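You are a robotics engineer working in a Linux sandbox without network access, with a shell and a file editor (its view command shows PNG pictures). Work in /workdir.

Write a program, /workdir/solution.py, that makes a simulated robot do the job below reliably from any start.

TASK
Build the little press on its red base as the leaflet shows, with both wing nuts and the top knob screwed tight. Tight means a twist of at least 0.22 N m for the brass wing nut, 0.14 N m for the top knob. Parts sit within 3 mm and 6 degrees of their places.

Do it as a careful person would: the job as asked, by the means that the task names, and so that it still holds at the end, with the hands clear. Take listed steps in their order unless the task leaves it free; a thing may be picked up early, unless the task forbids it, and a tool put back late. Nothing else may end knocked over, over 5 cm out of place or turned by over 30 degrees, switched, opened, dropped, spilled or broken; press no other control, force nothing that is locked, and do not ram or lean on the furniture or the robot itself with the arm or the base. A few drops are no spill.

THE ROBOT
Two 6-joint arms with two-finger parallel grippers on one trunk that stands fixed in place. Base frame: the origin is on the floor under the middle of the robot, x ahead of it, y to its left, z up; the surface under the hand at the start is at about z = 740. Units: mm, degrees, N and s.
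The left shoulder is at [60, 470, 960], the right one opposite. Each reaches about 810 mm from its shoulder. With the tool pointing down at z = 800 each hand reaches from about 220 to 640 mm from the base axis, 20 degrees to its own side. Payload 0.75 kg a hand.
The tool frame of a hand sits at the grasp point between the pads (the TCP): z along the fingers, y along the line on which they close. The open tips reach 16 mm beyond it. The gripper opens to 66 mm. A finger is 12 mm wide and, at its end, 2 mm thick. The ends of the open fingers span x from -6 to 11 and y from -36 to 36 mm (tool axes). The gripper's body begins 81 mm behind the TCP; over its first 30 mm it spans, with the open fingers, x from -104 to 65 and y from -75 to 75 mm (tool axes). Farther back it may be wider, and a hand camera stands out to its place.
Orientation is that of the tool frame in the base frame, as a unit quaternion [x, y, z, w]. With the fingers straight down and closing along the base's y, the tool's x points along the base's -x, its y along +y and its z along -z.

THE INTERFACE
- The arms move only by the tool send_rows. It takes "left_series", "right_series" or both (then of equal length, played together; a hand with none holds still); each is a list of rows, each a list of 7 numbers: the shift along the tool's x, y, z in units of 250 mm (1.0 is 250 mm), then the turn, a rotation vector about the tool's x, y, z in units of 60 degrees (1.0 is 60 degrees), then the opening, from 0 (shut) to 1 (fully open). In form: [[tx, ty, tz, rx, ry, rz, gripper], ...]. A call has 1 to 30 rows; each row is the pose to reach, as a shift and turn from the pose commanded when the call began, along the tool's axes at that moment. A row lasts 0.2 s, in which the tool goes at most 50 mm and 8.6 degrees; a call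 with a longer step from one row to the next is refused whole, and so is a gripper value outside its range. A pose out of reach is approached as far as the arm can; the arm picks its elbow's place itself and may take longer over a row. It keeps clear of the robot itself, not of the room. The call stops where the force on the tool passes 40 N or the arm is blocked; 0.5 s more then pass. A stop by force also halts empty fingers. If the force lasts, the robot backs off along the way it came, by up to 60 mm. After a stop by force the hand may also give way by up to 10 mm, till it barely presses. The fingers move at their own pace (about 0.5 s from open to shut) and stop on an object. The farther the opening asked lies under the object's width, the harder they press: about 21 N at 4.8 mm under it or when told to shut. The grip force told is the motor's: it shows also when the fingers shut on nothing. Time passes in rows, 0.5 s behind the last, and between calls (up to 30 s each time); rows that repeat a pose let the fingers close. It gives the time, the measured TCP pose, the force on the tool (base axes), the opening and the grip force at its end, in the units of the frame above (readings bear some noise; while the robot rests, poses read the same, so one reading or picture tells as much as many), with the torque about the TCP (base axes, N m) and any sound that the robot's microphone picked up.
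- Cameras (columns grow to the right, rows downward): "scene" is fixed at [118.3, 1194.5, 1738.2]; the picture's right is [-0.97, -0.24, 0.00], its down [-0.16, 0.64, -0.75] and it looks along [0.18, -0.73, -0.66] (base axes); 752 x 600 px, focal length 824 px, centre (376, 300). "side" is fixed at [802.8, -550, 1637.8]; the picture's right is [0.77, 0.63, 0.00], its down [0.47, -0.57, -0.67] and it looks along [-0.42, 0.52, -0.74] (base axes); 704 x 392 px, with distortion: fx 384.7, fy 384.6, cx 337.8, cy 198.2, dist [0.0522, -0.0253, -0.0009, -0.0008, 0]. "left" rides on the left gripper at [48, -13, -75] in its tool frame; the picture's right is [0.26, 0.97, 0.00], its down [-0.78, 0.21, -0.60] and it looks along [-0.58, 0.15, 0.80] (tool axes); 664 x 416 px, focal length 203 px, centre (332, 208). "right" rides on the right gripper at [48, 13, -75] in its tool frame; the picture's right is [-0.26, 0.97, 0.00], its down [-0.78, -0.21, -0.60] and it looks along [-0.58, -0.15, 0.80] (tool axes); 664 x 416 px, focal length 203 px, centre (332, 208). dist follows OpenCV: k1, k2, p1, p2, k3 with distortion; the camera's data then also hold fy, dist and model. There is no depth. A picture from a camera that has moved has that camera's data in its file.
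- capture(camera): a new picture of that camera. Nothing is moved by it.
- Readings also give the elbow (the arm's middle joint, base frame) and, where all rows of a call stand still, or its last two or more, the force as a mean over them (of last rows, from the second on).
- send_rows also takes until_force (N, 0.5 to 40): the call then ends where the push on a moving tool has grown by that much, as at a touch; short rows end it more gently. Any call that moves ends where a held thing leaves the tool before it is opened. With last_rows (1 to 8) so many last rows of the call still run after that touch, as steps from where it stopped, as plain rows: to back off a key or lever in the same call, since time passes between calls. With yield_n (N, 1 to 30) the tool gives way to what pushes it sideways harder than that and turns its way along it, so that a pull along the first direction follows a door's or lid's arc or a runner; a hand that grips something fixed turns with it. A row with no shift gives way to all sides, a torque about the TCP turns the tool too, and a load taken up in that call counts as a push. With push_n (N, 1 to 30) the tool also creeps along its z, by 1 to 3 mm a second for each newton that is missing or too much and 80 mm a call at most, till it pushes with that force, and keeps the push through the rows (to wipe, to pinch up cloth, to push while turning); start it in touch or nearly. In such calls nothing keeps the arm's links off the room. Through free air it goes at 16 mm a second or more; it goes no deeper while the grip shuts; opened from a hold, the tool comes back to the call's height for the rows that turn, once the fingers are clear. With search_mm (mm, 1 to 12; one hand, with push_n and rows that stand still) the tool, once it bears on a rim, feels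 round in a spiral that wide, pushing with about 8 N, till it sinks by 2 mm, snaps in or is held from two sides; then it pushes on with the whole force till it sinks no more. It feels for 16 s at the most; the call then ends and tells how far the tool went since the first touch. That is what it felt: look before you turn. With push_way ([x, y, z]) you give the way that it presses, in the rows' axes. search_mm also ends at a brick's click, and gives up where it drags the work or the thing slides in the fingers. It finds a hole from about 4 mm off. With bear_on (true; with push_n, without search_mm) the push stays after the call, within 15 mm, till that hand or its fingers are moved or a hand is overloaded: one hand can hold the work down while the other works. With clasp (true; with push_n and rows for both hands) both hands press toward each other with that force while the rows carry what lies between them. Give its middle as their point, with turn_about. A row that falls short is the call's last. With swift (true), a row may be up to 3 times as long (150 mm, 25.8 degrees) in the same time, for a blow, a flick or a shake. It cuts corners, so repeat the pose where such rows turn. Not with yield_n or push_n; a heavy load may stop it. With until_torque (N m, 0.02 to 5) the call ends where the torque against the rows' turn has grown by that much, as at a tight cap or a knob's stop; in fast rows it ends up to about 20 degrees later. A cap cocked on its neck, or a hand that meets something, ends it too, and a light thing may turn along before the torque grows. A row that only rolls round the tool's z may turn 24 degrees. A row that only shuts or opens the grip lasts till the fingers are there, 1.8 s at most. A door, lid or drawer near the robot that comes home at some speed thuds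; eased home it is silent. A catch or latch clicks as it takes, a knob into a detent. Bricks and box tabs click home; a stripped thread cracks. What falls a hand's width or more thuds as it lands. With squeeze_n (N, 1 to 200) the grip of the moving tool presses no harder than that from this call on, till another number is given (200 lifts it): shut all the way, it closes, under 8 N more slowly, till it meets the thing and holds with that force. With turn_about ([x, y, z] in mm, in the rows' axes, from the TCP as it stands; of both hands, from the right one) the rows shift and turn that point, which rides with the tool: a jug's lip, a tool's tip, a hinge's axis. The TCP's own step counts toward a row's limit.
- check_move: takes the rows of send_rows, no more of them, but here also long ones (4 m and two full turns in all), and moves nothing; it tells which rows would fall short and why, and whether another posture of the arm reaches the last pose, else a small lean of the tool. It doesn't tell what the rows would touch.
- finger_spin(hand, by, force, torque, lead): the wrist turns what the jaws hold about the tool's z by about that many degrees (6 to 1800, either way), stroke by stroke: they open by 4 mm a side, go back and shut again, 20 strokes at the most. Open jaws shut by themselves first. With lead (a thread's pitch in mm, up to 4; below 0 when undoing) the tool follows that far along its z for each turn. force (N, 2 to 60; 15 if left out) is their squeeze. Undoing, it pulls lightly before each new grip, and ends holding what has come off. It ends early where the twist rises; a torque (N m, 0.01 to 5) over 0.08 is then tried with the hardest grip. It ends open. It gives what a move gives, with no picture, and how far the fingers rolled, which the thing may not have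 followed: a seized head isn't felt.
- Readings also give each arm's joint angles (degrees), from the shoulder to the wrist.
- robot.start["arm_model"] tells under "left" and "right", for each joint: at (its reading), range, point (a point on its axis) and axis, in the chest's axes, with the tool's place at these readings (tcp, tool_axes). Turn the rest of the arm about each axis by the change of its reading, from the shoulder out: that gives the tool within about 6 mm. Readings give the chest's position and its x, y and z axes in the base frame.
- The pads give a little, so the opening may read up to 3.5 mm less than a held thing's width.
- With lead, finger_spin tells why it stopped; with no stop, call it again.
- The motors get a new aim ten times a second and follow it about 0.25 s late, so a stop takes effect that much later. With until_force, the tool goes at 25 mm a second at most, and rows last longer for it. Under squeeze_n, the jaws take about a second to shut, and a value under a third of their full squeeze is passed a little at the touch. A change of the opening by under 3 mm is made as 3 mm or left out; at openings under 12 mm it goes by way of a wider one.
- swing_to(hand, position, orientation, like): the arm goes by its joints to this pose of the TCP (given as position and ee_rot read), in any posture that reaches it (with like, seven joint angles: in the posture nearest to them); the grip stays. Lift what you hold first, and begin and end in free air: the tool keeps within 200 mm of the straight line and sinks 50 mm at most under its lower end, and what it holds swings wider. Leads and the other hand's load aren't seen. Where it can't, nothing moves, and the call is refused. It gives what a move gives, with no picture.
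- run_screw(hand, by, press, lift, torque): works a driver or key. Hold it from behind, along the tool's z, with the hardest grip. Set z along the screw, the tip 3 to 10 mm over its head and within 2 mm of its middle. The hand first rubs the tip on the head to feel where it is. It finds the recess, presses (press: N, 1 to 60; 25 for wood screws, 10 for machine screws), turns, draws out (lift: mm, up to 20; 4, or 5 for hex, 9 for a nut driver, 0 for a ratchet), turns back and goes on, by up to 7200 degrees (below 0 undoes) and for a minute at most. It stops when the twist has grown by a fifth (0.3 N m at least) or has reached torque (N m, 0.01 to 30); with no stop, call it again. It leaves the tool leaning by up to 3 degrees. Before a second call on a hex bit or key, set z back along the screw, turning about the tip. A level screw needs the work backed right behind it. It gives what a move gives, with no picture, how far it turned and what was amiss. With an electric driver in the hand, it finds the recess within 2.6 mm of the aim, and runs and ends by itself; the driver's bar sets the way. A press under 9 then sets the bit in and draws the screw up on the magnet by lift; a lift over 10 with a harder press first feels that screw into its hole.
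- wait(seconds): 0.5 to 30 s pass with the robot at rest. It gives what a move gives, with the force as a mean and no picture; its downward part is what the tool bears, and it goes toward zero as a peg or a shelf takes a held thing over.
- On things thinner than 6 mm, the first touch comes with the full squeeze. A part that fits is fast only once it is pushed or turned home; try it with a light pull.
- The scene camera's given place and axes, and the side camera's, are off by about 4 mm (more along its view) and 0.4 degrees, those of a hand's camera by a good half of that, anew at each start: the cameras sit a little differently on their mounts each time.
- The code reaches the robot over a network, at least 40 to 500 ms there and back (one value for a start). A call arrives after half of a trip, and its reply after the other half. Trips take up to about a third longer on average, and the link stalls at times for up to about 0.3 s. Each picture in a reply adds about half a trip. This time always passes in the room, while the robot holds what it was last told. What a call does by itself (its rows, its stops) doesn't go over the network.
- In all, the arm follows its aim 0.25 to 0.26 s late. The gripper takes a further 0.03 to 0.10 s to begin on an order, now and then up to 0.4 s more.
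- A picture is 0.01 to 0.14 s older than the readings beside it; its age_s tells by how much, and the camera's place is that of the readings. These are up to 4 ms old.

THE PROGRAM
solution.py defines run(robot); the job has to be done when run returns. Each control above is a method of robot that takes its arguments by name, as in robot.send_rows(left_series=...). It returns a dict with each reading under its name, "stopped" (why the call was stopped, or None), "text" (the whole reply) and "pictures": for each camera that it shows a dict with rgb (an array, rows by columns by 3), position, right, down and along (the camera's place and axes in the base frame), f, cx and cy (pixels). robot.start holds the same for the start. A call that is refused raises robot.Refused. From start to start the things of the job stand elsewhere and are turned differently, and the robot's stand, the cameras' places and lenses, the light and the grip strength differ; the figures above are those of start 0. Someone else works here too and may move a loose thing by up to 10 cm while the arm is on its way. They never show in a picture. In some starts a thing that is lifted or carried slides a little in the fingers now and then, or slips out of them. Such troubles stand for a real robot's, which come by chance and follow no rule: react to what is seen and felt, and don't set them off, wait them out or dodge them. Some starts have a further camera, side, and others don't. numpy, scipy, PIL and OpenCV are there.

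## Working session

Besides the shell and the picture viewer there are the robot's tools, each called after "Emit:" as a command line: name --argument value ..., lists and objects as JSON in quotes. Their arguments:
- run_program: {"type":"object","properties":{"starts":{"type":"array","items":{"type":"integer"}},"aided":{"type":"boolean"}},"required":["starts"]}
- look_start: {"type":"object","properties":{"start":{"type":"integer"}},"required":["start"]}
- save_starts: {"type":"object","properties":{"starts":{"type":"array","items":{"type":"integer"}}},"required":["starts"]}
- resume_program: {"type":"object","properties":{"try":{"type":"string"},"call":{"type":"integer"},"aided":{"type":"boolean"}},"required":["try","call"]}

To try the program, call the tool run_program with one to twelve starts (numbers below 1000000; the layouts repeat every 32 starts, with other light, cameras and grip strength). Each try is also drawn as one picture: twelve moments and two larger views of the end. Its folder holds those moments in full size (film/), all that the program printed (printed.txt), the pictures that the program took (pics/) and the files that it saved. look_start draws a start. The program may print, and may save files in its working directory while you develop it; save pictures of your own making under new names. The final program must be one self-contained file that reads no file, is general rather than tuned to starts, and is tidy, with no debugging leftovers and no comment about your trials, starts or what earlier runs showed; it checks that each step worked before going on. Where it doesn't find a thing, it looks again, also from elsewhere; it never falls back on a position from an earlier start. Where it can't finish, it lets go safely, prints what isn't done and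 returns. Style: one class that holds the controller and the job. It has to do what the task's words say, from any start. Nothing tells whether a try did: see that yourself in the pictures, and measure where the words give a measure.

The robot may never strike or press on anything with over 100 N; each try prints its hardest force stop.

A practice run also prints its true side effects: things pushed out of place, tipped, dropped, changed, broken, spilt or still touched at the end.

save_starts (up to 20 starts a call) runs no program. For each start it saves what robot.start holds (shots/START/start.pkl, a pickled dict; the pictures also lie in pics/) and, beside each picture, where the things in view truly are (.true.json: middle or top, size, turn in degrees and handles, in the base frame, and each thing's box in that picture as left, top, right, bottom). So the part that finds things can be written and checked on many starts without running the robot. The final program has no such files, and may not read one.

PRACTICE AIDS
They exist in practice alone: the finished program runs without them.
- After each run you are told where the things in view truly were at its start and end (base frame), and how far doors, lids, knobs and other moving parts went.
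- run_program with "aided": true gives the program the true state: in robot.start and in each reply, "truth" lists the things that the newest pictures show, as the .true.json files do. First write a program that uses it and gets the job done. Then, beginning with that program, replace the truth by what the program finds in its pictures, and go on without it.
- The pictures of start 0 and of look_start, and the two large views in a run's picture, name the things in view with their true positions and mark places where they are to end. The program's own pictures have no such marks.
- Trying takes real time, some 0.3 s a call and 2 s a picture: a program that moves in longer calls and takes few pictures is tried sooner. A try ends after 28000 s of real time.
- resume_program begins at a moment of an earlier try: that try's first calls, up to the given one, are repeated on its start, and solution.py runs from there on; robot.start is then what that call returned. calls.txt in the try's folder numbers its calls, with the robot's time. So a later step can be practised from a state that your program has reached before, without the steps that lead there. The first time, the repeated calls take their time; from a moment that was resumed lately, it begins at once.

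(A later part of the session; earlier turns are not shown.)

```bash
cd /workdir/dev; cat src/60_control.py src/65_hands.py
```

```text
# ------------------------------------------------------------------ the controller and the job

PARKED = np.array([28.0, -28, 113, 0, 95, 0])
SURVEY = np.array([[-30.0, 15, 80, 0, 100, 0], [-45, 15, 80, 0, 40, -150], [-15, 0, 110, 0, 40, -150],
                   [15, 0, 95, 0, 55, -150]])
ELSEWHERE = np.array([[0, 0, 0, 0, 0, 0], [8, 0, 0, 0, 8, 55], [-6, -12, 16, 0, 5, 110]])
ON_AXIS = np.array([0, 0, 10.0])
TIGHT = {'nut': 0.36, 'knob': 0.28}
MOST_SETBACKS = 24
MOST_MOVES = 70


class PressBuilder:
    """Drives the two arms through the job. A step that does not work raises RuntimeError."""

    def __init__(self, robot):
        self.robot = robot
        self.arms = [self.make_arm(side, robot.start) for side in ('left', 'right')]
        self.cameras = [camera for camera in ('scene', 'side') if camera in robot.start['pictures']]
        self.base = self.leaflet = None
        self.parts, self.mistakes = [], []
        self.shunned = {name: np.zeros((2, len(kind.grasps))) for name, kind in KINDS.items()}

    # -------------------------------------------------------------- arms and their calibration

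    @staticmethod
    def read_pose(reply, side):
        pose = shift(*reply[side + '_position'])
        pose[:3, :3] = Rotation.from_quat(reply[side + '_ee_rot']).as_matrix()
        return pose

    def make_arm(self, side, start):
        shoulder = shift(*np.add(start['chest position'], start['arm_model'][side]['point'][1]))
        tool, picture, gap = self.read_pose(start, side), start['pictures'][side], start[side + '_finger_gap']
        given_mount = inverse(tool) @ given_pose(picture)
        mount = fit_mount(picture, given_mount, gap)
        joints, sign = backward(inverse(shoulder) @ tool), np.sign(shoulder[1, 3])
        return SimpleNamespace(
            side=side, mirror=np.array([sign, 1, 1, sign, 1, sign]), shoulder=shoulder, given_mount=given_mount,
            seen_mount=mount, stand=shoulder, offsets=np.zeros(6), mount=mount, errors=np.zeros(15), sightings=[],
            joints=joints, aim=joints + joint_play(joints)[0], gap=gap, opening=1.0, reply=start,
            held=None, grip=None, plan=None, parked=False, free_force=3.5)

    def calibrate(self, arm):
        """Fits the joints' zeros, the arm's stand and the camera's turn to all sightings of the base."""
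        joints, seen, weights = (np.array(column) for column in zip(*arm.sightings))
        usual = np.array([1.5, 1.5, 1.5, 3, 2, 2, 7, 7, 5, .5, .5, .1, .2, .2, .2])

        def misfit(errors):
            arm.offsets, arm.stand = errors[:6], arm.shoulder @ from_twist(errors[6:12])
            arm.mount = shift(*FINGERTIP) @ from_twist(np.r_[0, 0, 0, errors[12:]]) @ shift(*-FINGERTIP) @ arm.seen_mount
            gaps = to_twist(inverse(self.base) @ tool_pose(arm, joints) @ arm.mount @ seen)
            gaps = np.einsum('nij,nj->ni', weights, gaps)
            return np.r_[(gaps / (1 + np.square(gaps).sum(1, keepdims=True) / 200) ** 0.25).ravel(), errors / usual]

        arm.errors = least_squares(misfit, arm.errors, x_scale=usual, max_nfev=20).x
        misfit(arm.errors)

    def sight_base(self, arm, view):
        """Measures the base in a hand's picture and refines that arm's calibration with it."""
        fit = fit_base_freely(view, self.base, 50 if len(arm.sightings) < 3 else 12)
        if fit.quality > 0.4 and fit.weight > 200:
            seen = inverse(view.pose) @ fit.pose
            lever = carry_over(inverse(seen))
            doubt = inverse(fit.knowledge + 1e-3 * np.eye(6)) + lever @ spread(.4, .4, .4, .1, .1, .1) @ lever.T
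            arm.sightings.append((arm.joints, seen, inverse(np.linalg.cholesky(doubt))))
            self.calibrate(arm)
        return fit

    def look_round(self, arms, point, distances, leeway):
        """Yields arms with their pictures of a point, from postures as unlike each other as can be."""
        tools = np.array([shift(*point) @ turn(Z, yaw) @ turn(Y, lean) @ DOWN @ shift(-15, 0, -away)
                          for yaw in range(0, 360, 30) for lean in (-40, -25, -10, 10, 25, 40) for away in distances])
        layers = height_map(self.bodies())
        costs = np.array([station_costs(arm, tools, FULL_GAP, 0, layers, leeway) for arm in arms])
        postures = np.array([joints_for(arm, tools) for arm in arms]) * (1, 1, 1, 1, 1, .5)
        apart = np.where(costs < 4, 90 - 12 * costs, -np.inf)
        while np.isfinite(apart.max()):
            number, best = np.unravel_index(apart.argmax(), apart.shape)
            arm, unlike = arms[number], np.linalg.norm(postures[number] - postures[number, best], axis=1)
            apart[number] = np.fmin(apart[number], np.where(unlike > 15, unlike - 12 * costs[number], -np.inf))
            with suppress(RuntimeError):
                self.set_opening(arm, FULL_GAP)
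                self.travel(arm, tools[best])
                yield arm, self.look(arm)

    def calibrate_on_base(self, arm):
        for _, view in islice(self.look_round([arm], apply(self.base, (0, 0, 40)), (205, 245), 22), 10):
            self.sight_base(arm, view)
            if len(arm.sightings) >= 5:
                return
        if len(arm.sightings) < 3:
            raise RuntimeError('the base cannot be made out')

    # -------------------------------------------------------------- moving

    def send(self, arm, aims, hold=0, slow=1, **options):
        """Plays the motors' aims as rows. Returns why the arm stopped short, or None."""
        stride = 28 if arm.held else 45
        steps = [step for start, aim in pairwise([arm.aim, *aims]) for step in paced(start, aim, stride, slow)]
        steps += steps[-1:] * hold
        for first in range(0, len(steps), 30):
            some = np.array(steps[first:first + 30])
            twists = to_twist(inverse(forward(arm.aim)) @ forward(some)) / np.repeat([250, 60], 3)
            rows = [[*map(float, twist), float(arm.opening)] for twist in twists]
            arm.reply = self.robot.send_rows(**{arm.side + '_series': rows}, **options)
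            arm.gap = arm.reply[arm.side + '_finger_gap']
            arm.joints = backward(inverse(arm.shoulder) @ self.read_pose(arm.reply, arm.side))
            arm.aim = arm.joints.copy() if arm.reply['stopped'] else some[-1]
            if arm.held and arm.gap < arm.plan.width / 2:
                self.forget(arm.held)
                arm.held = None
                raise RuntimeError('it slipped out of the fingers')
            if arm.reply['stopped']:
                return arm.reply['stopped']
        return None

    def drive(self, arm, path, free=True, hold=0, slow=1):
        """Takes the joints along a path, leading each by the play that its friction leaves.

        A free arm's miss at the end tells where its motors truly aim. The friction of
        a stretched arm reads as a force, so after a stop such an arm tries again, more slowly.
        """
        middle, half = joint_play(arm.joints)
        side = np.clip((arm.aim - arm.joints - middle) / half, -1, 1)
        aims, legs, postures = [], list(pairwise([arm.joints, *path])), [arm.joints, *path]
        if (slow > 1 or arm.held and arm.held.kind.heavy) and np.array(postures)[:, 2].min() < 56:
            postures[1:] = in_turns(postures)
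        for last, joints in pairwise(postures):
            side = np.clip(side + 4 * (joints - last), -1, 1)
            middle, half = joint_play(joints)
            aims.append(joints + middle + side * half)
        if self.send(arm, aims, hold, slow):
            if slow > 2 or arm.joints[2] > 65:
                raise RuntimeError('the arm was stopped on its way')
            detours = [np.linalg.norm([a - arm.joints, b - arm.joints, a - b], axis=1) @ (1, 1, -1) for a, b in legs]
            self.drive(arm, path[np.argmin(detours):], free, hold, slow + 1)
        elif free:
            arm.aim = arm.aim + 0.4 * (arm.joints - path[-1])

    def relax(self, arm, **options):
        """Aims the motors at the middle of their play, so that the tool pushes on nothing."""
        for _ in range(2):
            if not self.send(arm, [arm.joints + joint_play(arm.joints)[0]], **options):
                return
        raise RuntimeError('the arm is caught')

    @staticmethod
    def set_opening(arm, gap):
        """Has the fingers go to this gap with the next move."""
        arm.opening = float(np.clip(gap / FULL_GAP, 0, 1))

    def set_gap(self, arm, gap, **options):
        self.set_opening(arm, gap)
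        self.send(arm, [arm.aim], **options)

    def bodies(self, *without):
        """The shapes and poses of all that stands on the table."""
        fixed = [(SHAPES[name], pose) for name, pose in (('base', self.base), ('leaflet', self.leaflet))
                 if pose is not None]
        away = (*without, *(arm.held for arm in self.arms))
        return fixed + [(part.kind.shape, part.pose) for part in self.parts if all(part is not it for it in away)]

    def forget(self, part):
        self.mistakes.append((part.kind, apply(part.pose, part.kind.middle)[:2]))
        self.parts = [other for other in self.parts if other is not part]

    def travel(self, arm, tool):
        """Takes the tool to a pose through free air, with the other arm out of the way."""
        for other in self.arms:
            if other is not arm:
                self.park(other)
        self.go_round(arm, joints_for(arm, tool))

    def park(self, arm):
        if not arm.parked:
            self.go_round(arm, PARKED * arm.mirror)
            arm.parked = True

    @staticmethod
    def outline(arm):
        """Points on the fingers and on what they hold."""
        points = finger_points(max(arm.gap, arm.opening * FULL_GAP))
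        return np.vstack([points, apply(arm.grip, arm.held.kind.points)]) if arm.held else points

    def go_round(self, arm, joints):
        path = room_in_joints(joints) > -8 and find_path(arm, joints, self.outline(arm), height_map(self.bodies()))
        if not path:
            raise RuntimeError('there is no free way')
        arm.parked = False
        self.drive(arm, path, hold=1)

    def slide(self, arm, *goals):
        """Takes the tool through poses along straight lines."""
        path = [arm.joints]
        for goal in goals:
            path += list(straight(arm, tool_pose(arm, path[-1]), goal))
        self.drive(arm, path[1:])

    def stand_off(self, arm, tool, away):
        """A tool pose drawn back along its axis, or upward where there is more room that way."""
        ways = [away * np.array(way) for way in (-tool[:3, Z], (0, 0, 1), -tool[:3, Z] / 2)]
        tools = np.array([shift(*way) @ tool for way in ways])
        joints = joints_for(arm, tools)
        clear = arm_clearance(arm, np.nan_to_num(joints), self.outline(arm), height_map(self.bodies()))
        return tools[(np.minimum(clear, 6) + np.minimum(room_in_joints(joints) + 5, 0) * 5 - (0, 0.5, 3)).argmax()]

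    def back_off(self, arm, away):
        self.slide(arm, self.stand_off(arm, tool_pose(arm), away))

    @staticmethod
    def nudged(arm, ways, twists, point):
        """The motors' aims that shift a point of the tool by each of the ways, and turn it about the upright.

        The sideways part is left to the wrist, whose joints have the least play.
        """
        aim = forward(arm.aim)
        wrist, lever = apply(aim, -HAND[:3, 3]), aim[:3, :3] @ (point + HAND[:3, 3])
        poses = []
        for way, twist in zip(np.reshape(ways, (-1, 3)), np.ravel(twists)):
            spin = (np.radians(twist) * lever + (-way[1], way[0], 0)) / lever[2]
            rise = shift(z=way[2] - np.cross(spin, lever)[2])
            poses.append(rise @ from_twist(np.r_[wrist, np.degrees(spin)]) @ shift(*-wrist) @ aim)
        aims = backward(np.array(poses))
        if np.isnan(aims).any():
            raise RuntimeError('it is out of reach')
        return aims

    def nudge(self, arm, ways, twists, point):
        if self.send(arm, self.nudged(arm, ways, twists, point)):
            raise RuntimeError('the arm was stopped on its way')

    @staticmethod
    def miss(arm, goal, point):
        tool = tool_pose(arm)
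        return apply(goal, point) - apply(tool, point), to_twist(goal @ inverse(tool))[3:]

    @staticmethod
    def upward_force(arm):
        return arm.reply[arm.side + '_contact_force'][2]

    def bears(self, arm):
        return self.upward_force(arm) > arm.free_force + 4

    def step_down(self, arm, goal, point, depth):
        """One step down, steered toward goal. Returns how far the tool sank."""
        way, spin = self.miss(arm, goal, point)
        self.nudge(arm, (*np.clip(0.7 * way[:2], -2, 2), -depth), 0.6 * spin[2], point)
        sunk = self.miss(arm, goal, point)[0][2] - way[2]
        if depth > 1 and sunk > 0.7 * depth:
            arm.free_force = np.clip((arm.free_force + self.upward_force(arm)) / 2, 2, 8)
        return sunk

    def settle(self, arm, goal, within, below, point=FINGERTIP):
        """Brings the tool to a pose from above, till a point of it is within so much sideways and in height.

        Returns whether it had to move.
        """
        touches = 0
        for step in range(14):
            way, spin = self.miss(arm, goal, point)
            aside, loose = np.hypot(*way[:2]), 1 + step / 10 + 0.5 * (touches > 0)
            if (aside < within * loose and abs(spin[2]) < (within + 0.3) * loose
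                    and -below - 2.5 * (touches > 0) < way[2] < below * loose):
                return step > 0
            if touches > 1 or not -14 < way[2] < below * loose or aside > 7 or np.linalg.norm(spin) > 3:
                self.slide(arm, *[shift(z=up) @ goal for up in ((16, 7) if way[2] > -14 else (7,))])
                touches = 0
            else:
                depth = max(-0.6 * way[2], 0)
                stuck = self.step_down(arm, goal, point, depth) < 0.5 * depth
                touches = touches + 1 if stuck and self.bears(arm) else 0
        raise RuntimeError('the hand does not come to rest in its place')

    def lower(self, arm, goal, point, slack=0.0, deepest=6):
        """Steers the tool down till it bears on something. Returns how high over goal it stays."""
        while (height := -self.miss(arm, goal, point)[0][2]) > -deepest and slack < (3 if self.bears(arm) else 13):
            slack = max(slack + 2.5 - self.step_down(arm, goal, point, 2.5), 0)
        return height

    def wiggle(self, arm, radius, twist, point):
        """Circles with a point of the tool, while it also swings to and fro about the upright."""
        angles = np.arange(1, 17) * np.pi / 4
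        radii = radius * np.minimum(1, np.linspace(0.4, 1.4, 16))
        ways = np.c_[radii * np.cos(angles), radii * np.sin(angles), 0 * angles]
        self.nudge(arm, np.vstack([ways, np.zeros(3)]), np.r_[twist * np.sin(1.5 * angles), 0], point)

    # -------------------------------------------------------------- looking

    def look(self, arm):
        picture = self.robot.capture(camera=arm.side)['pictures'][arm.side]
< truncated lines 292-332 >
... pose in (find_leaflet(views, self.base), self.leaflet) if pose is not None)
                self.parts = [part for part in self.parts if part.seat is not None or self.is_there(part, views)]
            for name in 2 * ('wheel', 'hoop', 'beam', 'stave', 'nut', 'knob', 'plate'):
                while self.missing(KINDS[name]) and self.find_another(KINDS[name], views):
                    pass
            if not any(map(self.missing, KINDS.values())):
                return

    def is_there(self, part, views):
        others = self.bodies(part)
        fits = [fit_part(view, part.kind, part.pose, spread(1, 1, 1, .5, .5, 1), others)
                for view in nearest_views(views, part.kind, spot_of(part.kind, part.pose), others)]
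        return bool(fits) and np.mean([fit.quality for fit in fits]) > 0.35

    def missing(self, kind):
        return len(kind.seats) - sum(part.kind is kind for part in self.parts)

    def find_another(self, kind, views):
        """Adds the likeliest part of this kind that the pictures show on the table. Returns whether there is one."""
        best, most = None, 0.0
        for place, score in islice(likely_places(views, kind.name, self.bodies()), 4):
            score *= 0.6 ** sum(other is kind and np.linalg.norm(at - place) < 20 for other, at in self.mistakes)
            if 0.7 * score > most:
                pose, quality = identify(views, kind, place, self.bodies())
                middles = [(apply(part.pose, part.kind.middle) - apply(pose, kind.middle))[:2] for part in self.parts]
                if quality > 0.28 and quality * score > most and all(np.linalg.norm(way) > 12 for way in middles):
                    best, most = pose, quality * score
        if most:
            self.parts.append(SimpleNamespace(kind=kind, pose=best, seat=None, done=False, turned=0.0, contrast=0.0))
        return most > 0

    def measure(self, view, part, guesses, slides, doubt):
        """Fits a part to a picture, from its present pose and from the likeliest of the guesses."""
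        others = self.bodies(part)
        fit = fit_part(view, part.kind, part.pose, doubt, others)
        for guess in search_shape([view], part.kind.shape, guesses, slides, others)[:2]:
            if np.abs(to_twist(inverse(fit.pose) @ guess)).max() > 2:
                other = fit_part(view, part.kind, guess, 4 * doubt, others)
                swing = tilt_of(inverse(part.pose) @ other.pose)
                if other.sound and other.quality > fit.sound * (fit.quality + 0.03 + swing / 120):
                    fit = other
        if fit.sound:
            part.pose = fit.pose
        return fit

    def measure_lying(self, arm, part, reach):
        """Measures a part that has been lying about, in whichever way it may have come to lie."""
        view, kind = self.look(arm), part.kind
        fit = self.measure(view, part, [part.pose], level_slides(reach, 1.5), spread(2, 2, 1, 1, 1, 4))
        other, = fit_resting([view], kind, spot_of(kind, part.pose), reach, self.bodies(part))
        if other.sound and other.quality > fit.quality + 0.03:
            ways = [other.pose, other.pose @ END_FOR_END] if kind.name == 'stave' else [other.pose]
            nearest = max(ways, key=lambda way: way[:3, Z] @ part.pose[:3, Z])
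            part.contrast *= nearest[:3, Z] @ part.pose[:3, Z] > 0.8
            part.pose = nearest
        elif not fit.sound:
            self.forget(part)
            raise RuntimeError('it is not where it was')
        if kind.name == 'stave':
            part.contrast = min(part.contrast, 0.7) + band_contrast(view, part.pose, self.bodies(part))

    def tell_ends(self, part):
        """A stave's outline is much the same end for end: tells its foot from its top by its dark bands."""
        for arm, view in islice(self.look_round(self.arms, apply(part.pose, part.kind.middle), (80, 110), 8), 5):
            if self.measure(view, part, [part.pose], level_slides(6, 1), spread(2, 2, 1, 2, 2, 4)).sound:
                part.contrast += band_contrast(view, part.pose, self.bodies(part))
            if abs(part.contrast) > 0.9:
                break
        if part.contrast < 0:
            part.pose = part.pose @ END_FOR_END
        part.contrast = 1.0

    def measure_held(self, arm, view, *grips):
        """Measures how a part sits in the fingers, in which it may have slid or swung."""
        part, tool = arm.held, tool_pose(arm)
        part.pose = tool @ arm.grip
        swings = np.r_[turn(Y, np.arange(-24, 25, 8)), turn(X, np.array([-18, -12, -6, 6, 12, 18]))]
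        wide_swings = turn(Y, np.arange(-90, 91, 7.5))
        lever = np.kron(np.eye(2), part.pose[:3, :3]) @ carry_over(inverse(arm.grip) @ shift(*PAD))
        doubt = lever @ spread(1.5, .15, 1.5, .7, 1.5, .2 + arm.plan.width / 50) @ lever.T
        for turns in (swings, wide_swings):
            guesses = tool @ np.array([*shift(*PAD) @ turns @ shift(*-PAD) @ arm.grip, *grips])
            if self.measure(view, part, guesses, level_slides(6, 1) @ tool[:3, [X, Z, Y]].T, doubt).sound:
                break
        arm.grip = inverse(tool) @ part.pose

    def base_error(self, view, others):
        """The move that takes the base from where it is to where this picture has it."""
        fit = fit_shape(view, SHAPES['base'], self.base, spread(.7, .7, .7, .15, .15, .15), others, (3, 2, 2))
        return fit.pose @ inverse(self.base) if fit.quality > 0.3 else np.eye(4)

    def sight_seat(self, view, part, place, rise=0):
        """Whether a picture shows a part at its place in the press; it is then taken to be there."""
        error = self.base_error(view, self.bodies()[2:])
        fit = fit_seated(view, part.kind, error @ place, rise, self.bodies(part))
        off = to_twist(inverse(error @ place) @ fit.pose)
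        plain = fit.sound and (part.kind.name != 'hoop' or fit.quality > 0.52)
        if plain and np.linalg.norm(off[:2]) < 2.5 and tilt_of(fit.pose) < 5:
            part.pose = place @ shift(z=off[2] * (rise > 0)) @ turn(Z, yaw_of(inverse(place) @ fit.pose) * part.kind.round)
            return True
        return False

    def check_seat(self, arm, part, place, rise=0):
        """Makes sure that a part is at its place, looking from elsewhere if need be, or finds how it lies instead."""
        views = [self.look(arm)]
        others = self.look_round(self.arms, apply(place, part.kind.middle), (80, 110), 8)
        while not self.sight_seat(views[-1], part, place, rise):
            if len(views) == 3 or (more := next(others, None)) is None:
                guesses = [shift(z=up) @ place for up in (0, 6, 12)]
                if not any([self.measure(view, part, guesses, level_slides(8, 1), spread(2, 2, 3, 3, 3, 4)).sound
                            for view in views]):
                    self.forget(part)
                raise RuntimeError('it does not sit right')
            views.append(more[1])

    # -------------------------------------------------------------- taking and setting down

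    @staticmethod
    def grasp_pose(plan):
        """The tool pose for a grasp on a part as it lies, with the fingertips clear of the table."""
        part, level = plan.part, levelled(plan.part.kind, plan.part.pose) @ plan.grasp
        tool = shift(*apply(part.pose @ plan.grasp, PAD) - apply(level, PAD)) @ level
        lowest = apply(tool, finger_points(plan.width + part.kind.spare))[:, 2].min()
        return shift(z=max(TABLE_Z + 1.5 - lowest, 0)) @ tool

    def pick_up(self, plan):
        """Takes a part in the planned grasp. Returns False if it lies otherwise than the plan assumed."""
        arm, part, planned = plan.arm, plan.part, self.grasp_pose(plan)
        self.set_opening(arm, FULL_GAP)
        self.travel(arm, self.stand_off(arm, planned, 95 if part.kind.name == 'beam' else 60))
        self.measure_lying(arm, part, 20)
        if part.kind.name == 'stave' and part.contrast < 0.35:
            self.tell_ends(part)
            return False
        change = to_twist(inverse(planned) @ self.grasp_pose(plan))
        if np.linalg.norm(change[:3]) > 9 or np.linalg.norm(change[3:]) > 12:
            return False
        self.set_opening(arm, plan.width + part.kind.spare)
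        self.slide(arm, self.stand_off(arm, self.grasp_pose(plan), 25))
        self.measure(self.look(arm), part, [part.pose], level_slides(6, 1), spread(2, 2, .7, .7, .7, 4))
        goal = self.grasp_pose(plan)
        self.settle(arm, goal, 1.0, 2.0)
        if tilt_of(part.pose) > 45 and apply(goal, FINGERTIP)[2] < TABLE_Z + 8:
            self.lower(arm, goal, FINGERTIP)
            self.relax(arm)
        self.set_gap(arm, 0, hold=2)
        if not plan.width - 5 < arm.gap < plan.width + 3 or arm.gap < plan.width / 2:
            self.set_gap(arm, plan.width + part.kind.spare)
            raise RuntimeError('the grip missed')
        untouched = inverse(tool_pose(arm)) @ part.pose
        off = to_twist(shift(*-PAD) @ untouched @ plan.grasp @ shift(*PAD))
        arm.held, arm.plan = part, plan
        arm.grip = shift(*PAD) @ from_twist(off * (1, 0, 1, 1, 1, 0)) @ shift(*-PAD) @ inverse(plan.grasp)
        self.slide(arm, shift(z=18) @ tool_pose(arm))
        self.measure_held(arm, self.look(arm), untouched)
        return True

    @staticmethod
    def tool_for(arm, target):
        """The tool pose that puts the held part at target; a round part may stay turned as it is."""
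        spin = yaw_of(arm.plan.grasp @ arm.grip) if arm.held.kind.round else 0
        return target @ turn(Z, spin) @ inverse(arm.grip)

    def let_go(self, arm, spare):
        part = arm.held
        part.pose = tool_pose(arm) @ arm.grip
        self.relax(arm)
        arm.held, arm.free_force = None, 3.5
        self.set_gap(arm, arm.plan.width + spare, hold=1)
        self.back_off(arm, 85 if part.kind.name == 'beam' else 45)

    def set_down(self, arm, target):
        """Sets the held part down on the table; one that is to tip into its rest is not pressed on it."""
        self.travel(arm, shift(z=25) @ self.tool_for(arm, target))
        self.measure_held(arm, self.look(arm))
        goal = self.tool_for(arm, target)
        self.slide(arm, shift(z=6) @ goal)
        tipping = nearest_rest(arm.held.kind, target)[2, :3] @ target[2, :3] < 0.98
        self.lower(arm, goal, arm.grip[:3, 3], deepest=-1 if tipping else 6)
        self.let_go(arm, arm.held.kind.spare)

    def put_aside(self, arm):
        """Sets the held part down on a free spot, as upright as the grip allows, or where it came from."""
        kind, layers = arm.held.kind, height_map(self.bodies())
        puts = np.vstack([[levelled(kind, arm.plan.origin)], free_places(kind, kind.stands, layers, self.base)[0]])
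        costs = station_costs(arm, puts @ inverse(arm.grip), arm.plan.width + kind.spare, 15, layers, 8, kind.heavy)
        for best in (costs + tilt_of(puts) / 10).argsort()[:4]:
            with suppress(RuntimeError):
                if arm.held:
                    self.set_down(arm, puts[best])
        if arm.held:
            self.lower(arm, shift(z=TABLE_Z - arm.held.pose[2, 3]) @ tool_pose(arm), FINGERTIP)
            self.let_go(arm, kind.spare)

    def relay(self, plan):
        """Sets the held part down on the table, to be taken again in another grasp."""
        self.set_down(plan.arm, plan.target)
        plan.part.pose = plan.rest
        self.measure_lying(plan.arm, plan.part, 20)

    # -------------------------------------------------------------- fitting parts into the press

    def sight_place(self, arm, target):
        """Looks at the held part and at the base. Returns the tool pose that puts the part at target."""
        view = self.look(arm)
        self.measure_held(arm, view)
        error = self.base_error(view, self.bodies()[2:] + [(arm.held.kind.shape, arm.held.pose)])
        goal = self.tool_for(arm, error @ target)
        if abs(to_twist(arm.grip @ arm.plan.grasp)[4]) > 10:
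            layers = height_map(self.bodies())
            if np.isinf(station_costs(arm, (shift(z=2) @ goal)[None], arm.gap, 25, layers, 1)):
                raise RuntimeError('it has swung too far in the fingers')
        return goal

    def bring_in(self, plan):
        """Lowers the held part into its place, aiming a little to another side in each further attempt."""
        arm, kind = plan.arm, plan.part.kind
        self.travel(arm, shift(z=kind.entry + 25) @ self.tool_for(arm, plan.target))
        for attempt in range(7):
            pivot = shift(z=kind.foot[2] or 400) @ turn(Z, 137.5 * attempt)
            target = plan.target @ pivot @ turn(X, np.degrees(1.4 * (attempt > 1) / pivot[2, 3])) @ inverse(pivot)
            goal = self.sight_place(arm, target)
            self.slide(arm, *[shift(z=kind.entry + up) @ goal for up in (20, 11)])
            goal = self.sight_place(arm, target)
            point = apply(arm.grip, kind.foot)
            self.settle(arm, shift(z=kind.entry + 6) @ goal, 0.7, 4, point)
            over_staves = apply(goal, finger_points(arm.gap))[:, 2].min() - TABLE_Z - FLOOR_Z - STAVE_HEIGHT
            deepest = np.clip(over_staves - 2.5, -1.5, 6) if kind.name == 'hoop' else 6
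            left = self.lower(arm, goal, point, 0, deepest)
            for radius in (2, 3.5):
                if left > 2.5:
                    self.wiggle(arm, radius, 0.6 * radius * (kind.name == 'beam'), point)
                    left = self.lower(arm, goal, point, 2, deepest)
            if left < 2.5 and (not kind.pitch or self.catch_thread(arm, point)):
                return
            self.slide(arm, shift(z=kind.entry + 12 - max(left, 0)) @ tool_pose(arm))
        raise RuntimeError('it does not go in')

    def catch_thread(self, arm, point):
        """Gives the held part its first turn on the stud, and tries with a light pull whether it holds."""
        tool = tool_pose(arm)
        axis = apply(tool, point)
        turns = turn(Z, -np.linspace(0, FIRST_TURN, 10)[1:])
        path = joints_for(arm, shift(*axis - (0, 0, 2)) @ turns @ shift(*-axis) @ tool)
        self.drive(arm, path[np.logical_and.accumulate(room_in_joints(path) > -7)], free=False)
        height = apply(tool_pose(arm), point)[2]
        for _ in range(12):
            self.nudge(arm, (0, 0, 3), 0, point)
            if self.upward_force(arm) < -10:
                return True
            if apply(tool_pose(arm), point)[2] > height + 4:
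                break
        return False

    def fit_in(self, plan):
        arm, part, kind = plan.arm, plan.part, plan.part.kind
        self.bring_in(plan)
        self.let_go(arm, 11 if kind.name == 'hoop' else kind.spare if kind.pitch else 16)
        place = plan.target if kind.pitch else shift(z=-kind.drop) @ plan.target
        part.pose = place
        self.check_seat(arm, part, place)
        part.seat, part.done = plan.seat, not kind.pitch
        self.shunned[kind.name][:] = 0
```

```bash
cd /workdir/dev; cat src/10_head.py src/40_room.py; cat devrun.py
```

```text
"""Builds the little press on its red base.

Each arm is calibrated against the base with its hand camera. Every part is found
by its colours, measured by fitting a model of it to the edges in a picture, carried
(by way of the table where one grip cannot do it) and guided home by sight.
Lengths are in mm and angles in degrees; a pose is a 4 x 4 matrix.
"""
from contextlib import suppress
from functools import cache
from itertools import islice, pairwise
from types import SimpleNamespace

import cv2
import numpy as np
from scipy.optimize import least_squares
from scipy.spatial import ConvexHull, cKDTree
from scipy.spatial.transform import Rotation

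X, Y, Z = range(3)
TABLE_Z = 740.0


# ------------------------------------------------------------------ poses

def shift(x=0.0, y=0.0, z=0.0):
    offset = np.stack(np.broadcast_arrays(x, y, z), -1)
    pose = np.tile(np.eye(4), offset.shape[:-1] + (1, 1))
    pose[..., :3, 3] = offset
    return pose


def turn(axis, degrees):
    angle = np.radians(degrees)
    i, j = (axis + 1) % 3, (axis + 2) % 3
    pose = np.tile(np.eye(4), np.shape(angle) + (1, 1))
    pose[..., i, i] = pose[..., j, j] = np.cos(angle)
    pose[..., j, i] = np.sin(angle)
    pose[..., i, j] = -np.sin(angle)
    return pose


def inverse(pose):
    return np.linalg.inv(pose)


def apply(pose, points):
    return np.asarray(points, float) @ np.swapaxes(pose[..., :3, :3], -1, -2) + (
        pose[:3, 3] if pose.ndim == 2 else pose[..., None, :3, 3])


def from_twist(twist):
    """The pose for a shift and a rotation vector."""
    pose = shift(*twist[:3])
    pose[:3, :3] = Rotation.from_rotvec(twist[3:], degrees=True).as_matrix()
    return pose


def to_twist(pose):
    spin = Rotation.from_matrix(pose[..., :3, :3]).as_rotvec(degrees=True)
    return np.concatenate([pose[..., :3, 3], spin], -1)


def from_axes(position, axes):
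    pose = shift(*position)
    pose[:3, :3] = Rotation.from_matrix(np.transpose(axes)).as_matrix()
    return pose


def carry_over(pose):
    """The matrix that takes twists from the frame at pose into the frame it is given in."""
    axes = pose[:3, :3]
    lever = np.radians(np.cross(pose[:3, 3], axes.T).T)
    return np.block([[axes, lever], [np.zeros((3, 3)), axes]])


def spread(*sigmas):
    return np.diag(np.square(np.array(sigmas, float)))


def yaw_of(pose):
    return np.degrees(np.arctan2(pose[1, 0], pose[0, 0]))


def tilt_of(pose):
    return np.degrees(np.arccos(np.clip(pose[..., 2, 2], -1, 1)))


def wrap(degrees, period=360):
    return (degrees + period / 2) % period - period / 2


def ramp(value, low, high):
    return np.clip((value - low) / (high - low), 0, 1)


# ------------------------------------------------------------------ the arms

DOWN = turn(Y, 180)
UPPER_ARM = shift(60, 0, 300)
FOREARM = shift(z=300)
HAND = shift(z=200)
FULL_GAP = 66.0
FINGERTIP = np.array([3.6, 0.0, 16.0])
CAMERA = np.array([48.0, 0.0, -75.0])
JOINT_LOW = np.array([-120, -95, 31, -120, 14, -170])
JOINT_HIGH = np.array([120, 64.5, 165, 120, 121, 170])


def link_poses(joints):
    """Upper arm, forearm and tool, seen from the shoulder."""
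    waist, shoulder, elbow, twist, pitch, roll = np.moveaxis(joints, -1, 0)
    upper = turn(Z, waist) @ turn(Y, shoulder)
    fore = upper @ UPPER_ARM @ turn(Y, elbow)
    return upper, fore, fore @ FOREARM @ turn(Z, twist) @ turn(Y, pitch) @ turn(Z, roll) @ HAND


def forward(joints):
    return link_poses(joints)[2]


def backward(tool):
    """The joint angles for tool poses seen from the shoulder; NaN where out of reach."""
    x, y, z = np.moveaxis((tool @ inverse(HAND))[..., :3, 3], -1, 0)
    upper, fore = np.linalg.norm(UPPER_ARM[:3, 3]), FOREARM[2, 3]
    span = np.sqrt(x * x + y * y + z * z)
    line = np.degrees(np.arctan2(np.hypot(x, y), z))
    with np.errstate(invalid='ignore'):
        above = np.degrees(np.arccos((upper ** 2 + span ** 2 - fore ** 2) / (2 * upper * span)))
        below = np.degrees(np.arccos((fore ** 2 + span ** 2 - upper ** 2) / (2 * fore * span)))
    waist = np.degrees(np.arctan2(y, x))
    shoulder = line - above - np.degrees(np.arctan2(UPPER_ARM[0, 3], UPPER_ARM[2, 3]))
    wrist = turn(Y, -line - below) @ turn(Z, -waist) @ tool
    twist = np.degrees(np.arctan2(wrist[..., 1, 2], wrist[..., 0, 2]))
    roll = np.degrees(np.arctan2(wrist[..., 2, 1], -wrist[..., 2, 0]))
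    return np.stack([waist, shoulder, line + below - shoulder, twist, tilt_of(wrist), roll], -1)


def room_in_joints(joints):
    """Degrees left to the nearest joint limit; below zero where the posture is not to be had."""
    room = np.minimum(joints - JOINT_LOW, JOINT_HIGH - joints).min(-1)
    return np.nan_to_num(room, nan=-99.0)


def joint_play(joints):
    """By how much each motor's aim leads its joint: the middle and half the width of that band."""
    upper, fore, tool = link_poses(joints)
    elbow, wrist = fore[:3, 3], (fore @ FOREARM)[:3, 3]
    weights = [(0.7 * elbow, 7.8), ((elbow + wrist) / 2, 9.8), (0.6 * wrist + 0.4 * tool[:3, 3], 9.8)]
    pitch_axis = (fore @ turn(Z, joints[3]))[:3, Y]
    hinges = [(0, np.zeros(3), upper[:3, Y]), (1, elbow, upper[:3, Y]),
              (2, wrist, fore[:3, Z]), (2, wrist, pitch_axis)]
    load = np.zeros(6)
    load[1:5] = [sum(np.cross(at - pivot, (0, 0, -weight)) @ axis for at, weight in weights[first:]) / 1000
                 for first, pivot, axis in hinges]
    middle = -np.array([0, 0.12, 0.11, 0.9, 0.3, 0]) * load
    half = np.array([0.13, 0.15, 0.1, 0.13, 0.25, 0.12]) + np.array([0, 0.07, 0.1, 0.3, 0.1, 0]) * np.abs(load)
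    return middle, half


def in_turns(path):
    """The postures after the first of a path on which shoulder and elbow take turns to draw a stretched arm in.

    Together their friction would read as a force at the tool, and stop it.
    """
    for start, end in pairwise(path):
        for low, high in pairwise(np.linspace(start, end, int(abs(end[2] - start[2]) / 6) + 2)):
            if high[1] < low[1] and low[2] - 1 < high[2] and low[2] < 56:
                for shoulder, elbow, like in ((low[1], low[2] - .6, low), (high[1] - .5, low[2] - 1, high),
                                              (high[1], low[2] - 1, high)):
                    wrist = forward(np.r_[like[0], shoulder, elbow, like[3:]]) @ inverse(HAND)
                    wrist[:3, :3] = forward(like)[:3, :3]
                    yield backward(wrist @ HAND)
            yield high


def paced(start, aim, stride, slow):
    """The motors' aims for the rows from start to aim: slower at both ends, and where the arm is stretched."""
    fine = np.linspace(start, aim, 61)
    poses = forward(fine)
    steps = np.linalg.norm(to_twist(inverse(poses[:-1]) @ poses[1:]).reshape(-1, 2, 3), axis=2)
    needs = (steps / (stride, 22 if np.allclose(aim[:5], start[:5]) else 8)).max(1)
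    bends = np.abs(np.diff(fine[:, 2])) / np.interp(fine[1:, 2], (30, 60, 90), (1.5, 4, 12))
    clock = np.r_[0, np.cumsum(slow * np.maximum(needs, bends) + 1e-6)]
    ticks = np.linspace(0, clock[-1], int(clock[-1]) + 2)[1:]
    if len(ticks) > 2:
        ticks = np.sort(np.r_[ticks, ticks[0] / 3, ticks[-1] - ticks[0] / 3])
    return [start + (aim - start) * share for share in np.interp(ticks, clock, np.linspace(0, 1, 61))]


# ------------------------------------------------------------------ room to move

MAP_CORNER, MAP_CELL, MAP_SIZE = np.array([100, -900]), 2, (450, 900)
MARGINS = np.array([0, 2, 4, 6, 8, 10, 12, 14, 16, 18, 22, 26, 32])
THICK = 10
ROBOT_STAND = [box(0, 175, -680, 680, 0, 835), rod(95, 0, 1000, x=60, y=470), rod(95, 0, 1000, x=60, y=-470)]


def height_map(bodies):
    """For each of the margins, the height above which a point keeps that far from all bodies."""
    heights = np.full(MAP_SIZE, TABLE_Z - 7, np.float32)
    pieces = ROBOT_STAND + [apply(pose, piece) for shape, pose in bodies for piece in shape.pieces]
    for corners in sorted(pieces, key=lambda corners: corners[:, 2].max()):
        cells = ((corners[:, :2] - MAP_CORNER) / MAP_CELL)[:, ::-1]
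        cv2.fillConvexPoly(heights, cv2.convexHull((cells * 16).round().astype(np.int32)),
                           float(corners[:, 2].max()), shift=4)
    heights, layers = heights.round().astype(np.int16), []
    for step in range(MARGINS[-1] // MAP_CELL + 1):
        if step * MAP_CELL in MARGINS:
            layers.append(heights.ravel() + step * MAP_CELL)
        element = cv2.MORPH_RECT if step % 5 in (1, 3) else cv2.MORPH_CROSS
        heights = cv2.dilate(heights, cv2.getStructuringElement(element, (3, 3)))
    return np.array(layers)


def clearance(layers, poses, points):
    """How far the points keep from the bodies, in each of the poses; -2 if they meet one."""
    rows = (shift(*MAP_CELL / 2 - MAP_CORNER) @ poses)[:, :3] / [[MAP_CELL], [MAP_CELL], [1]]
    places = rows.reshape(-1, 4).astype(np.float32) @ np.insert(points, 3, 1, 1).T.astype(np.float32)
    x, y, z = places.astype(np.int32).reshape(len(poses), 3, -1).transpose(1, 0, 2)
    cells = x * MAP_SIZE[1] + y
    near = z < layers[-1].take(cells, mode='clip')
    clear = np.full(cells.shape, len(MARGINS), np.int8)
    clear[near] = (z[near] >= layers.take(cells[near], 1, mode='clip')).sum(0, dtype=np.int8)
    return np.r_[-2, MARGINS][clear.min(1)]


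def thinned(points, step):
    return points[np.unique((points / step).round(), axis=0, return_index=True)[1]]


def thick_points(*bounds):
    """Points whose balls of radius THICK cover the surface of a box."""
    bounds = np.reshape(bounds, (3, 2)) + (THICK, -THICK)
    axes = [np.linspace(low, high, int(np.ceil((high - low) / (1.5 * THICK))) + 1) for low, high in bounds]
    points = np.stack(np.meshgrid(*axes), -1).reshape(-1, 3)
    return points[(points[:, :, None] == bounds).any((1, 2))]


ONE_FINGER = make_shape(finger_pieces(0)[:2], 5).points
ONE_FINGER = np.vstack([thinned(ONE_FINGER, 6), box(-1.25, 8.5, 0, 1.6, 16, 16)[::2]])
HAND_BODY = np.vstack([thick_points(-48, 23, -79, 79, -105, -72), thick_points(13, 69, -30, 30, -99, -64),
                       thick_points(-114, -38, -26, 26, -138, -88), thick_points(-40, 36, -36, 36, -235, -110)])
FOREARM_BODY = thick_points(22, 42, -42, 42, 50, 340)


def finger_points(gap):
    finger = ONE_FINGER + (0, gap / 2, 0)
    return np.vstack([finger, finger * (1, -1, 1)])


def arm_clearance(arm, joints, points, layers):
    """The clearance of forearm, hand and the points that ride with the tool, for each posture."""
    _, fore, tool = arm.stand @ np.array(link_poses(joints + arm.offsets))
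    body = np.minimum(clearance(layers, tool, HAND_BODY), clearance(layers, fore, FOREARM_BODY))
    return np.minimum(clearance(layers, tool, points), body - THICK)


def tool_pose(arm, joints=None):
    return arm.stand @ forward((arm.joints if joints is None else joints) + arm.offsets)


def joints_for(arm, tool):
    return backward(inverse(arm.stand) @ tool) - arm.offsets


def straight(arm, start, goal):
    """The postures along a straight line between two tool poses."""
    way, spin = goal[:3, 3] - start[:3, 3], to_twist(inverse(start) @ goal)[3:]
    count = int(max(np.linalg.norm(way) / 25, np.linalg.norm(spin) / 7)) + 1
    poses = [shift(*way * k) @ start @ from_twist(np.r_[0, 0, 0, spin * k]) for k in np.arange(1, count + 1) / count]
    path = joints_for(arm, np.array(poses))
    if room_in_joints(path).min() < -14:
        raise RuntimeError('out of reach')
    return path


def find_path(arm, goal, points, layers):
    """Postures that lead from where the arm is to the goal posture through free air, or None."""
    def near(joints):
        tool = tool_pose(arm, joints)
        inward = (arm.shoulder[:3, 3] - tool[:3, 3]) * (1, 1, 0)
        inward /= np.linalg.norm(inward)
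        tools = [shift(*inward * back + (0, 0, up)) @ tool for up in (25, 60, 110, 170) for back in (0, 50, 130)]
        drawn_in = [(joints[0], *posture, joints[5]) for posture in ((-20, 105, 0, 90), (-5, 85, 0, 65))]
        postures = np.vstack([joints_for(arm, np.array(tools)), drawn_in])
        return [joints, *postures[room_in_joints(postures) > -7]]

    def length(a, b):
        return np.linalg.norm((a - b) * (9, 9, 7, 4, 4, 1.5))

    @cache
    def cost(a, b):
        span = length(nodes[a], nodes[b])
        postures = np.linspace(nodes[a], nodes[b], int(span / 12) + 2)
        clear = arm_clearance(arm, postures[1:], points, layers)
        steps, tools = np.diff(tool_pose(arm, postures)[:, :3, 3], axis=0), tool_pose(arm, postures[1:])
        sideways = np.hypot(*steps[:, :2].T) / (np.linalg.norm(steps, axis=1) + 1e-6)
        aside = np.min([np.linalg.norm(tools[:, :2, 3] - end[:2, 3], axis=1) for end in ends], 0)
        low = np.maximum(TABLE_Z + 100 - apply(tools, points)[..., 2].min(1), 0) * (aside > 60)
        awkward = np.square(22 - clear) / 8 + 60 * sideways * ramp(clear, 14, 4) + low / 15 + 1e3 * (clear < 0)
        if arm.held:
            awkward += np.square(np.maximum(min(map(tilt_of, ends)) - tilt_of(tools), 0) / 12)
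            awkward += np.maximum(tools[:, 2, 3] - TABLE_Z - 220, 0) / 60
        return span + 60 * (span > 0) + span * awkward.mean()

    ends = tool_pose(arm), tool_pose(arm, goal)
    nodes = near(arm.joints)
    middle = len(nodes)
    nodes += near(goal)
    routes = [(0, a, b, middle) for a in range(middle) for b in range(middle, len(nodes))]
    best, least = None, np.inf
    for span, route in sorted((sum(length(nodes[a], nodes[b]) for a, b in pairwise(route)), route) for route in routes):
        if span >= least:
            break
        total = 0
        for a, b in pairwise(route):
            total += cost(a, b) if total < least else 0
        if total < least:
            best, least = route, total
    return [nodes[b] for a, b in pairwise(best) if a != b] if least < 4e4 else None


import os
os.environ['OMP_NUM_THREADS']='1'; os.environ['OPENBLAS_NUM_THREADS']='1'
from dbg import *
import copy, traceback, sys, resource
cv2.setNumThreads(1)
class Proxy:
    def __init__(s,robot): s.r=robot; s.n=0; s.start=robot.start; s.Refused=robot.Refused; s.truth=robot.start.get('truth'); s.last=robot.start; s.t=0; s.calls=[]; s.log=print
    def __getattr__(s,name):
        f=getattr(s.r,name)
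        def call(**kw):
            r=f(**kw); s.n+=1
            if r.get('truth'): s.truth=r['truth']
            if 'time_s' in r: s.t=r['time_s']
            if name!='capture': s.last=r
            s.calls.append((s.n,name,kw,{k:v for k,v in r.items() if k not in('pictures','text') and (k!='truth' or not s.calls or v!=s.seen)})); s.seen=r.get('truth')
            if r.get('stopped'): s.log('STOPPED',r['stopped'][:110])
            odd=[l for l in r.get('text','').split('\n') if l and not l.startswith(('time_s','left','right','chest','stopped','truth','stops so far'))]
            if odd and name!='capture': s.log('TEXT',str(odd)[:200])
            return r
        return call
def short(T): return '[%.1f %.1f %.1f y%.0f t%.0f]'%(*T[:3,3],yaw_of(T),tilt_of(T))
def traced(name,show=lambda s,*a,**k:''):
    def method(s,*a,**k):
        s.say('>',name,show(s,*a,**k)); s.depth+=1
        try: r=getattr(PressBuilder,name)(s,*a,**k)
        except RuntimeError as e: s.say('!!',name,e); raise
        finally: s.depth-=1
        if isinstance(r,(bool,float,np.floating)): s.say('<',name,r if isinstance(r,bool) else round(float(r),2))
        return r
    return method
class Dev(PressBuilder):
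    skip=(); limit=1e9
    def __init__(s,robot,resume=None,**options):
        p=Proxy(robot); s.robot=p; s.depth=0; s.trace=None; p.log=s.say; os.makedirs('views',exist_ok=True); os.makedirs('ck',exist_ok=True)
        if resume:
            st=pickle.load(open(f'/workdir/runs/{resume}.pkl','rb')); p.n=st.pop('n'); s.__dict__.update(st); s.depth=0
            for part in s.parts: part.kind=KINDS[part.kind]; part.contrast=getattr(part,'contrast',0.)
            s.shunned={name:np.zeros((2,len(k.grasps))) for name,k in KINDS.items()}
            for a in s.arms: a.plan=None
        else: super().__init__(p)
        s.resumed=bool(resume); s.__dict__.update(options)
    def say(s,*a):
        with open('log.txt','a') as f: print('%d %.0fs'%(s.robot.n,s.robot.t),' '*s.depth,*a,file=f)
    def checkpoint(s):
        if any(a.held for a in s.arms): return
        kinds=[p.kind for p in s.parts]; plans=[a.plan for a in s.arms]; replies=[a.reply for a in s.arms]
        for p in s.parts: p.kind=p.kind.name
        for a in s.arms: a.plan=None; a.reply={k:v for k,v in a.reply.items() if k not in('pictures','truth')}
        st={k:v for k,v in s.__dict__.items() if k not in('robot','trace')}; st['n']=s.robot.n
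        pickle.dump(st,open(f'ck/{s.robot.n}.pkl','wb'))
        for p,k in zip(s.parts,kinds): p.kind=k
        for a,p,r in zip(s.arms,plans,replies): a.plan=p; a.reply=r
    def keep(s,view):
        arm=view.arm
        if not hasattr(view,'png'): view.png=cv2.imencode('.png',view.rgb)[1],cv2.imencode('.png',view.hidden)[1]
        d=dict(rgb=view.png[0],hidden=view.png[1],focal=view.focal,centre=view.centre,size=view.size,pose=view.pose,white=view.white,fits=view.fits,
               bodies=[('base',s.base)]*(s.base is not None)+[(p.kind.name,p.pose) for p in s.parts],truth=view.truth,leaflet=s.leaflet,side=None)
        if arm: d.update(side=arm.side,gap=arm.gap,mount=arm.mount,joints=arm.joints,tool=tool_pose(arm),held=arm.held and arm.held.kind.name,grip=arm.grip)
        pickle.dump(d,open('views/%04d.pkl'%view.n,'wb'))
    def look(s,arm):
        v=super().look(arm); v.n=s.robot.n; v.arm=arm; v.fits=[]; v.truth=s.robot.truth; s.keep(v); return v
    def fixed_view(s,camera):
        v=super().fixed_view(camera); v.n=s.robot.n; v.arm=None; v.fits=[]; v.truth=s.robot.truth; s.keep(v); return v
    def set_right(s,views):
        out=super().set_right(views)
        for v in out: s.keep(v)
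        if len(out)<len(views): s.say('fixed views dropped',len(views)-len(out))
        return out
    def survey(s,k):
        views=super().survey(k); s.say('SURVEY',k,[v.n for v in views]); return views
    def tell(s,name,pose):
        c=[t for t in s.robot.truth or [] if NAMES.get(t['name'])==name]
        if not c: return ''
        t=min(c,key=lambda t:np.linalg.norm(true_pose(t)[:3,3]-pose[:3,3]))
        return 'true %s y%d t%d z%s'%(np.array(t['centre']).astype(int),t['yaw'],t['tilt'],np.array(t['foot_top_z']).astype(int))
    def take_stock(s):
        t0=time.process_time(); before=list(s.parts); traced('take_stock')(s)
        s.say('stock cpu %.0f'%(time.process_time()-t0),len(s.parts),'parts; leaflet',short(s.leaflet))
        for p in s.parts:
            if all(p is not o for o in before): s.say('   new',p.kind.name,short(p.pose),s.tell(p.kind.name,p.pose))
    def measure(s,view,part,*a):
        before=part.pose; f=super().measure(view,part,*a)
        view.fits.append((part.kind.name,before,f.pose,f.quality)); s.keep(view)
        s.say('fit',part.kind.name,'q%.2f w%d'%(f.quality,f.weight),short(f.pose),'moved',to_twist(inverse(before)@f.pose).round(1),s.tell(part.kind.name,f.pose))
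        return f
    def measure_lying(s,arm,part,reach):
        super().measure_lying(arm,part,reach); s.say('lies',short(part.pose),'contrast %.2f'%part.contrast)
    def measure_held(s,arm,*a):
        super().measure_held(arm,*a); s.say('in hand',to_twist(shift(*-PAD)@arm.grip@arm.plan.grasp@shift(*PAD)).round(1))
    def sight_base(s,arm,view):
        before=view.pose; n=len(arm.sightings); f=super().sight_base(arm,view)
        view.fits.append(('base',s.base,f.pose,f.quality)); s.keep(view)
        s.say('base',arm.side,'q%.2f w%d'%(f.quality,f.weight),'pred',to_twist(inverse(s.base)@f.pose).round(1),len(arm.sightings)>n)
        return f
    def base_error(s,view,others):
        e=super().base_error(view,others); view.fits.append(('base',s.base,e@s.base,0)); s.keep(view); s.say('base error',to_twist(inverse(s.base)@e@s.base).round(1)); return e
    def sight_seat(s,view,part,place,rise=0):
        r=super().sight_seat(view,part,place,rise); f=fit_seated(view,part.kind,view.fits[-1][2]@inverse(s.base)@place,rise,s.bodies(part))
        view.fits.append((part.kind.name,place,f.pose,f.quality)); s.keep(view)
        s.say('seat',part.kind.name,r,'q%.2f w%d'%(f.quality,f.weight),to_twist(inverse(place)@f.pose).round(1),s.tell(part.kind.name,place)); return r
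    def settle(s,arm,goal,within,below,point=FINGERTIP):
        s.trace=(goal,point,[])
        try: return super().settle(arm,goal,within,below,point)
        finally: t=s.trace; s.trace=None; s.say('settle',' '.join(t[2]),s.miss(arm,goal,point)[1].round(1),'elbow %d'%arm.joints[2])
    def lower(s,arm,goal,point,*a,**k):
        s.trace=(goal,point,[])
        try: return super().lower(arm,goal,point,*a,**k)
        finally: t=s.trace; s.trace=None; s.say('lower',' '.join(t[2]),s.miss(arm,goal,point)[1].round(1))
    def slide(s,arm,*a,**k):
        super().slide(arm,*a,**k)
        if s.trace: s.trace[2].append('S(%.1f %.1f %.1f)'%(*-s.miss(arm,*s.trace[:2])[0],))
    def nudge(s,arm,*a,**k):
        super().nudge(arm,*a,**k)
        if s.trace: s.trace[2].append('(%.1f %.1f %.1f|%.0f)'%(*-s.miss(arm,*s.trace[:2])[0],arm.reply[arm.side+'_contact_force'][2]))
    def wiggle(s,arm,*a,**k):
        z=tool_pose(arm)[2,3]; super().wiggle(arm,*a,**k); s.say('wiggle sank %.1f'%(z-tool_pose(arm)[2,3]))
    def set_gap(s,arm,gap,**kw):
        super().set_gap(arm,gap,**kw); s.say('gap',round(gap,1),'->',arm.gap,'force',arm.reply[arm.side+'_grasp_force'])
    def turn_wrist(s,arm,roll,*a,**k):
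        r=super().turn_wrist(arm,roll,*a,**k)
        s.say('roll %.1f -> %.1f twist %.2f gap %.1f'%(roll,arm.joints[5],s.twist(arm),arm.gap),'F',np.round(arm.reply[arm.side+'_contact_force']).astype(int),'off',(-s.miss(arm,s.goal,ON_AXIS)[0]).round(1),s.tell(s.screwing.kind.name,s.screwing.pose)[5:]); return r
    def take_over(s,*a):
        s.goal=super().take_over(*a); return s.goal
    def driver_pose(s,part,*a):
        s.screwing=part; r=super().driver_pose(part,*a); s.say('driver',r[1].side,'lean',r[0]); return r
    def undone(s): return [k for k in super().undone() if k.name not in s.skip]
    def get_bearings(s):
        if s.resumed: return
        super().get_bearings(); s.say('BASE',s.base[:2,3].round(1))
        for a in s.arms: s.say(a.side,'errors',a.errors.round(1))
    def advance(s,kind):
        if s.robot.t>s.limit: raise TimeoutError
        s.checkpoint(); s.t0=time.process_time(); s.say('ADVANCE',kind.name); super().advance(kind)
    pick_up=traced('pick_up',lambda s,p:'%s %s cost %.1f seat %s lean %d %d w%.0f %s -> %s cpu %.0f'%(p.part.kind.name,p.arm.side,p.cost,p.seat,180-tilt_of(p.part.pose@p.grasp),180-tilt_of(p.target@p.grasp),p.width,short(p.part.pose),short(p.target),time.process_time()-s.t0))
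    for _n in 'tell_ends relay fit_in catch_thread screw_down tighten withdraw put_aside'.split(): locals()[_n]=traced(_n)
    def finish(s):
        s.say('END undone',[k.name for k in s.undone()])
        pickle.dump(s.robot.calls,open('calls.pkl','wb')); s.say('cpu %.0f s, %d MB'%(time.process_time(),resource.getrusage(0).ru_maxrss/1024))
def guarded(d,f=lambda d:d.run()):
    try: f(d)
    except Exception: traceback.print_exc(file=sys.stdout)
    d.finish()
def start_number(): return int(os.getcwd().split('start')[-1])
```

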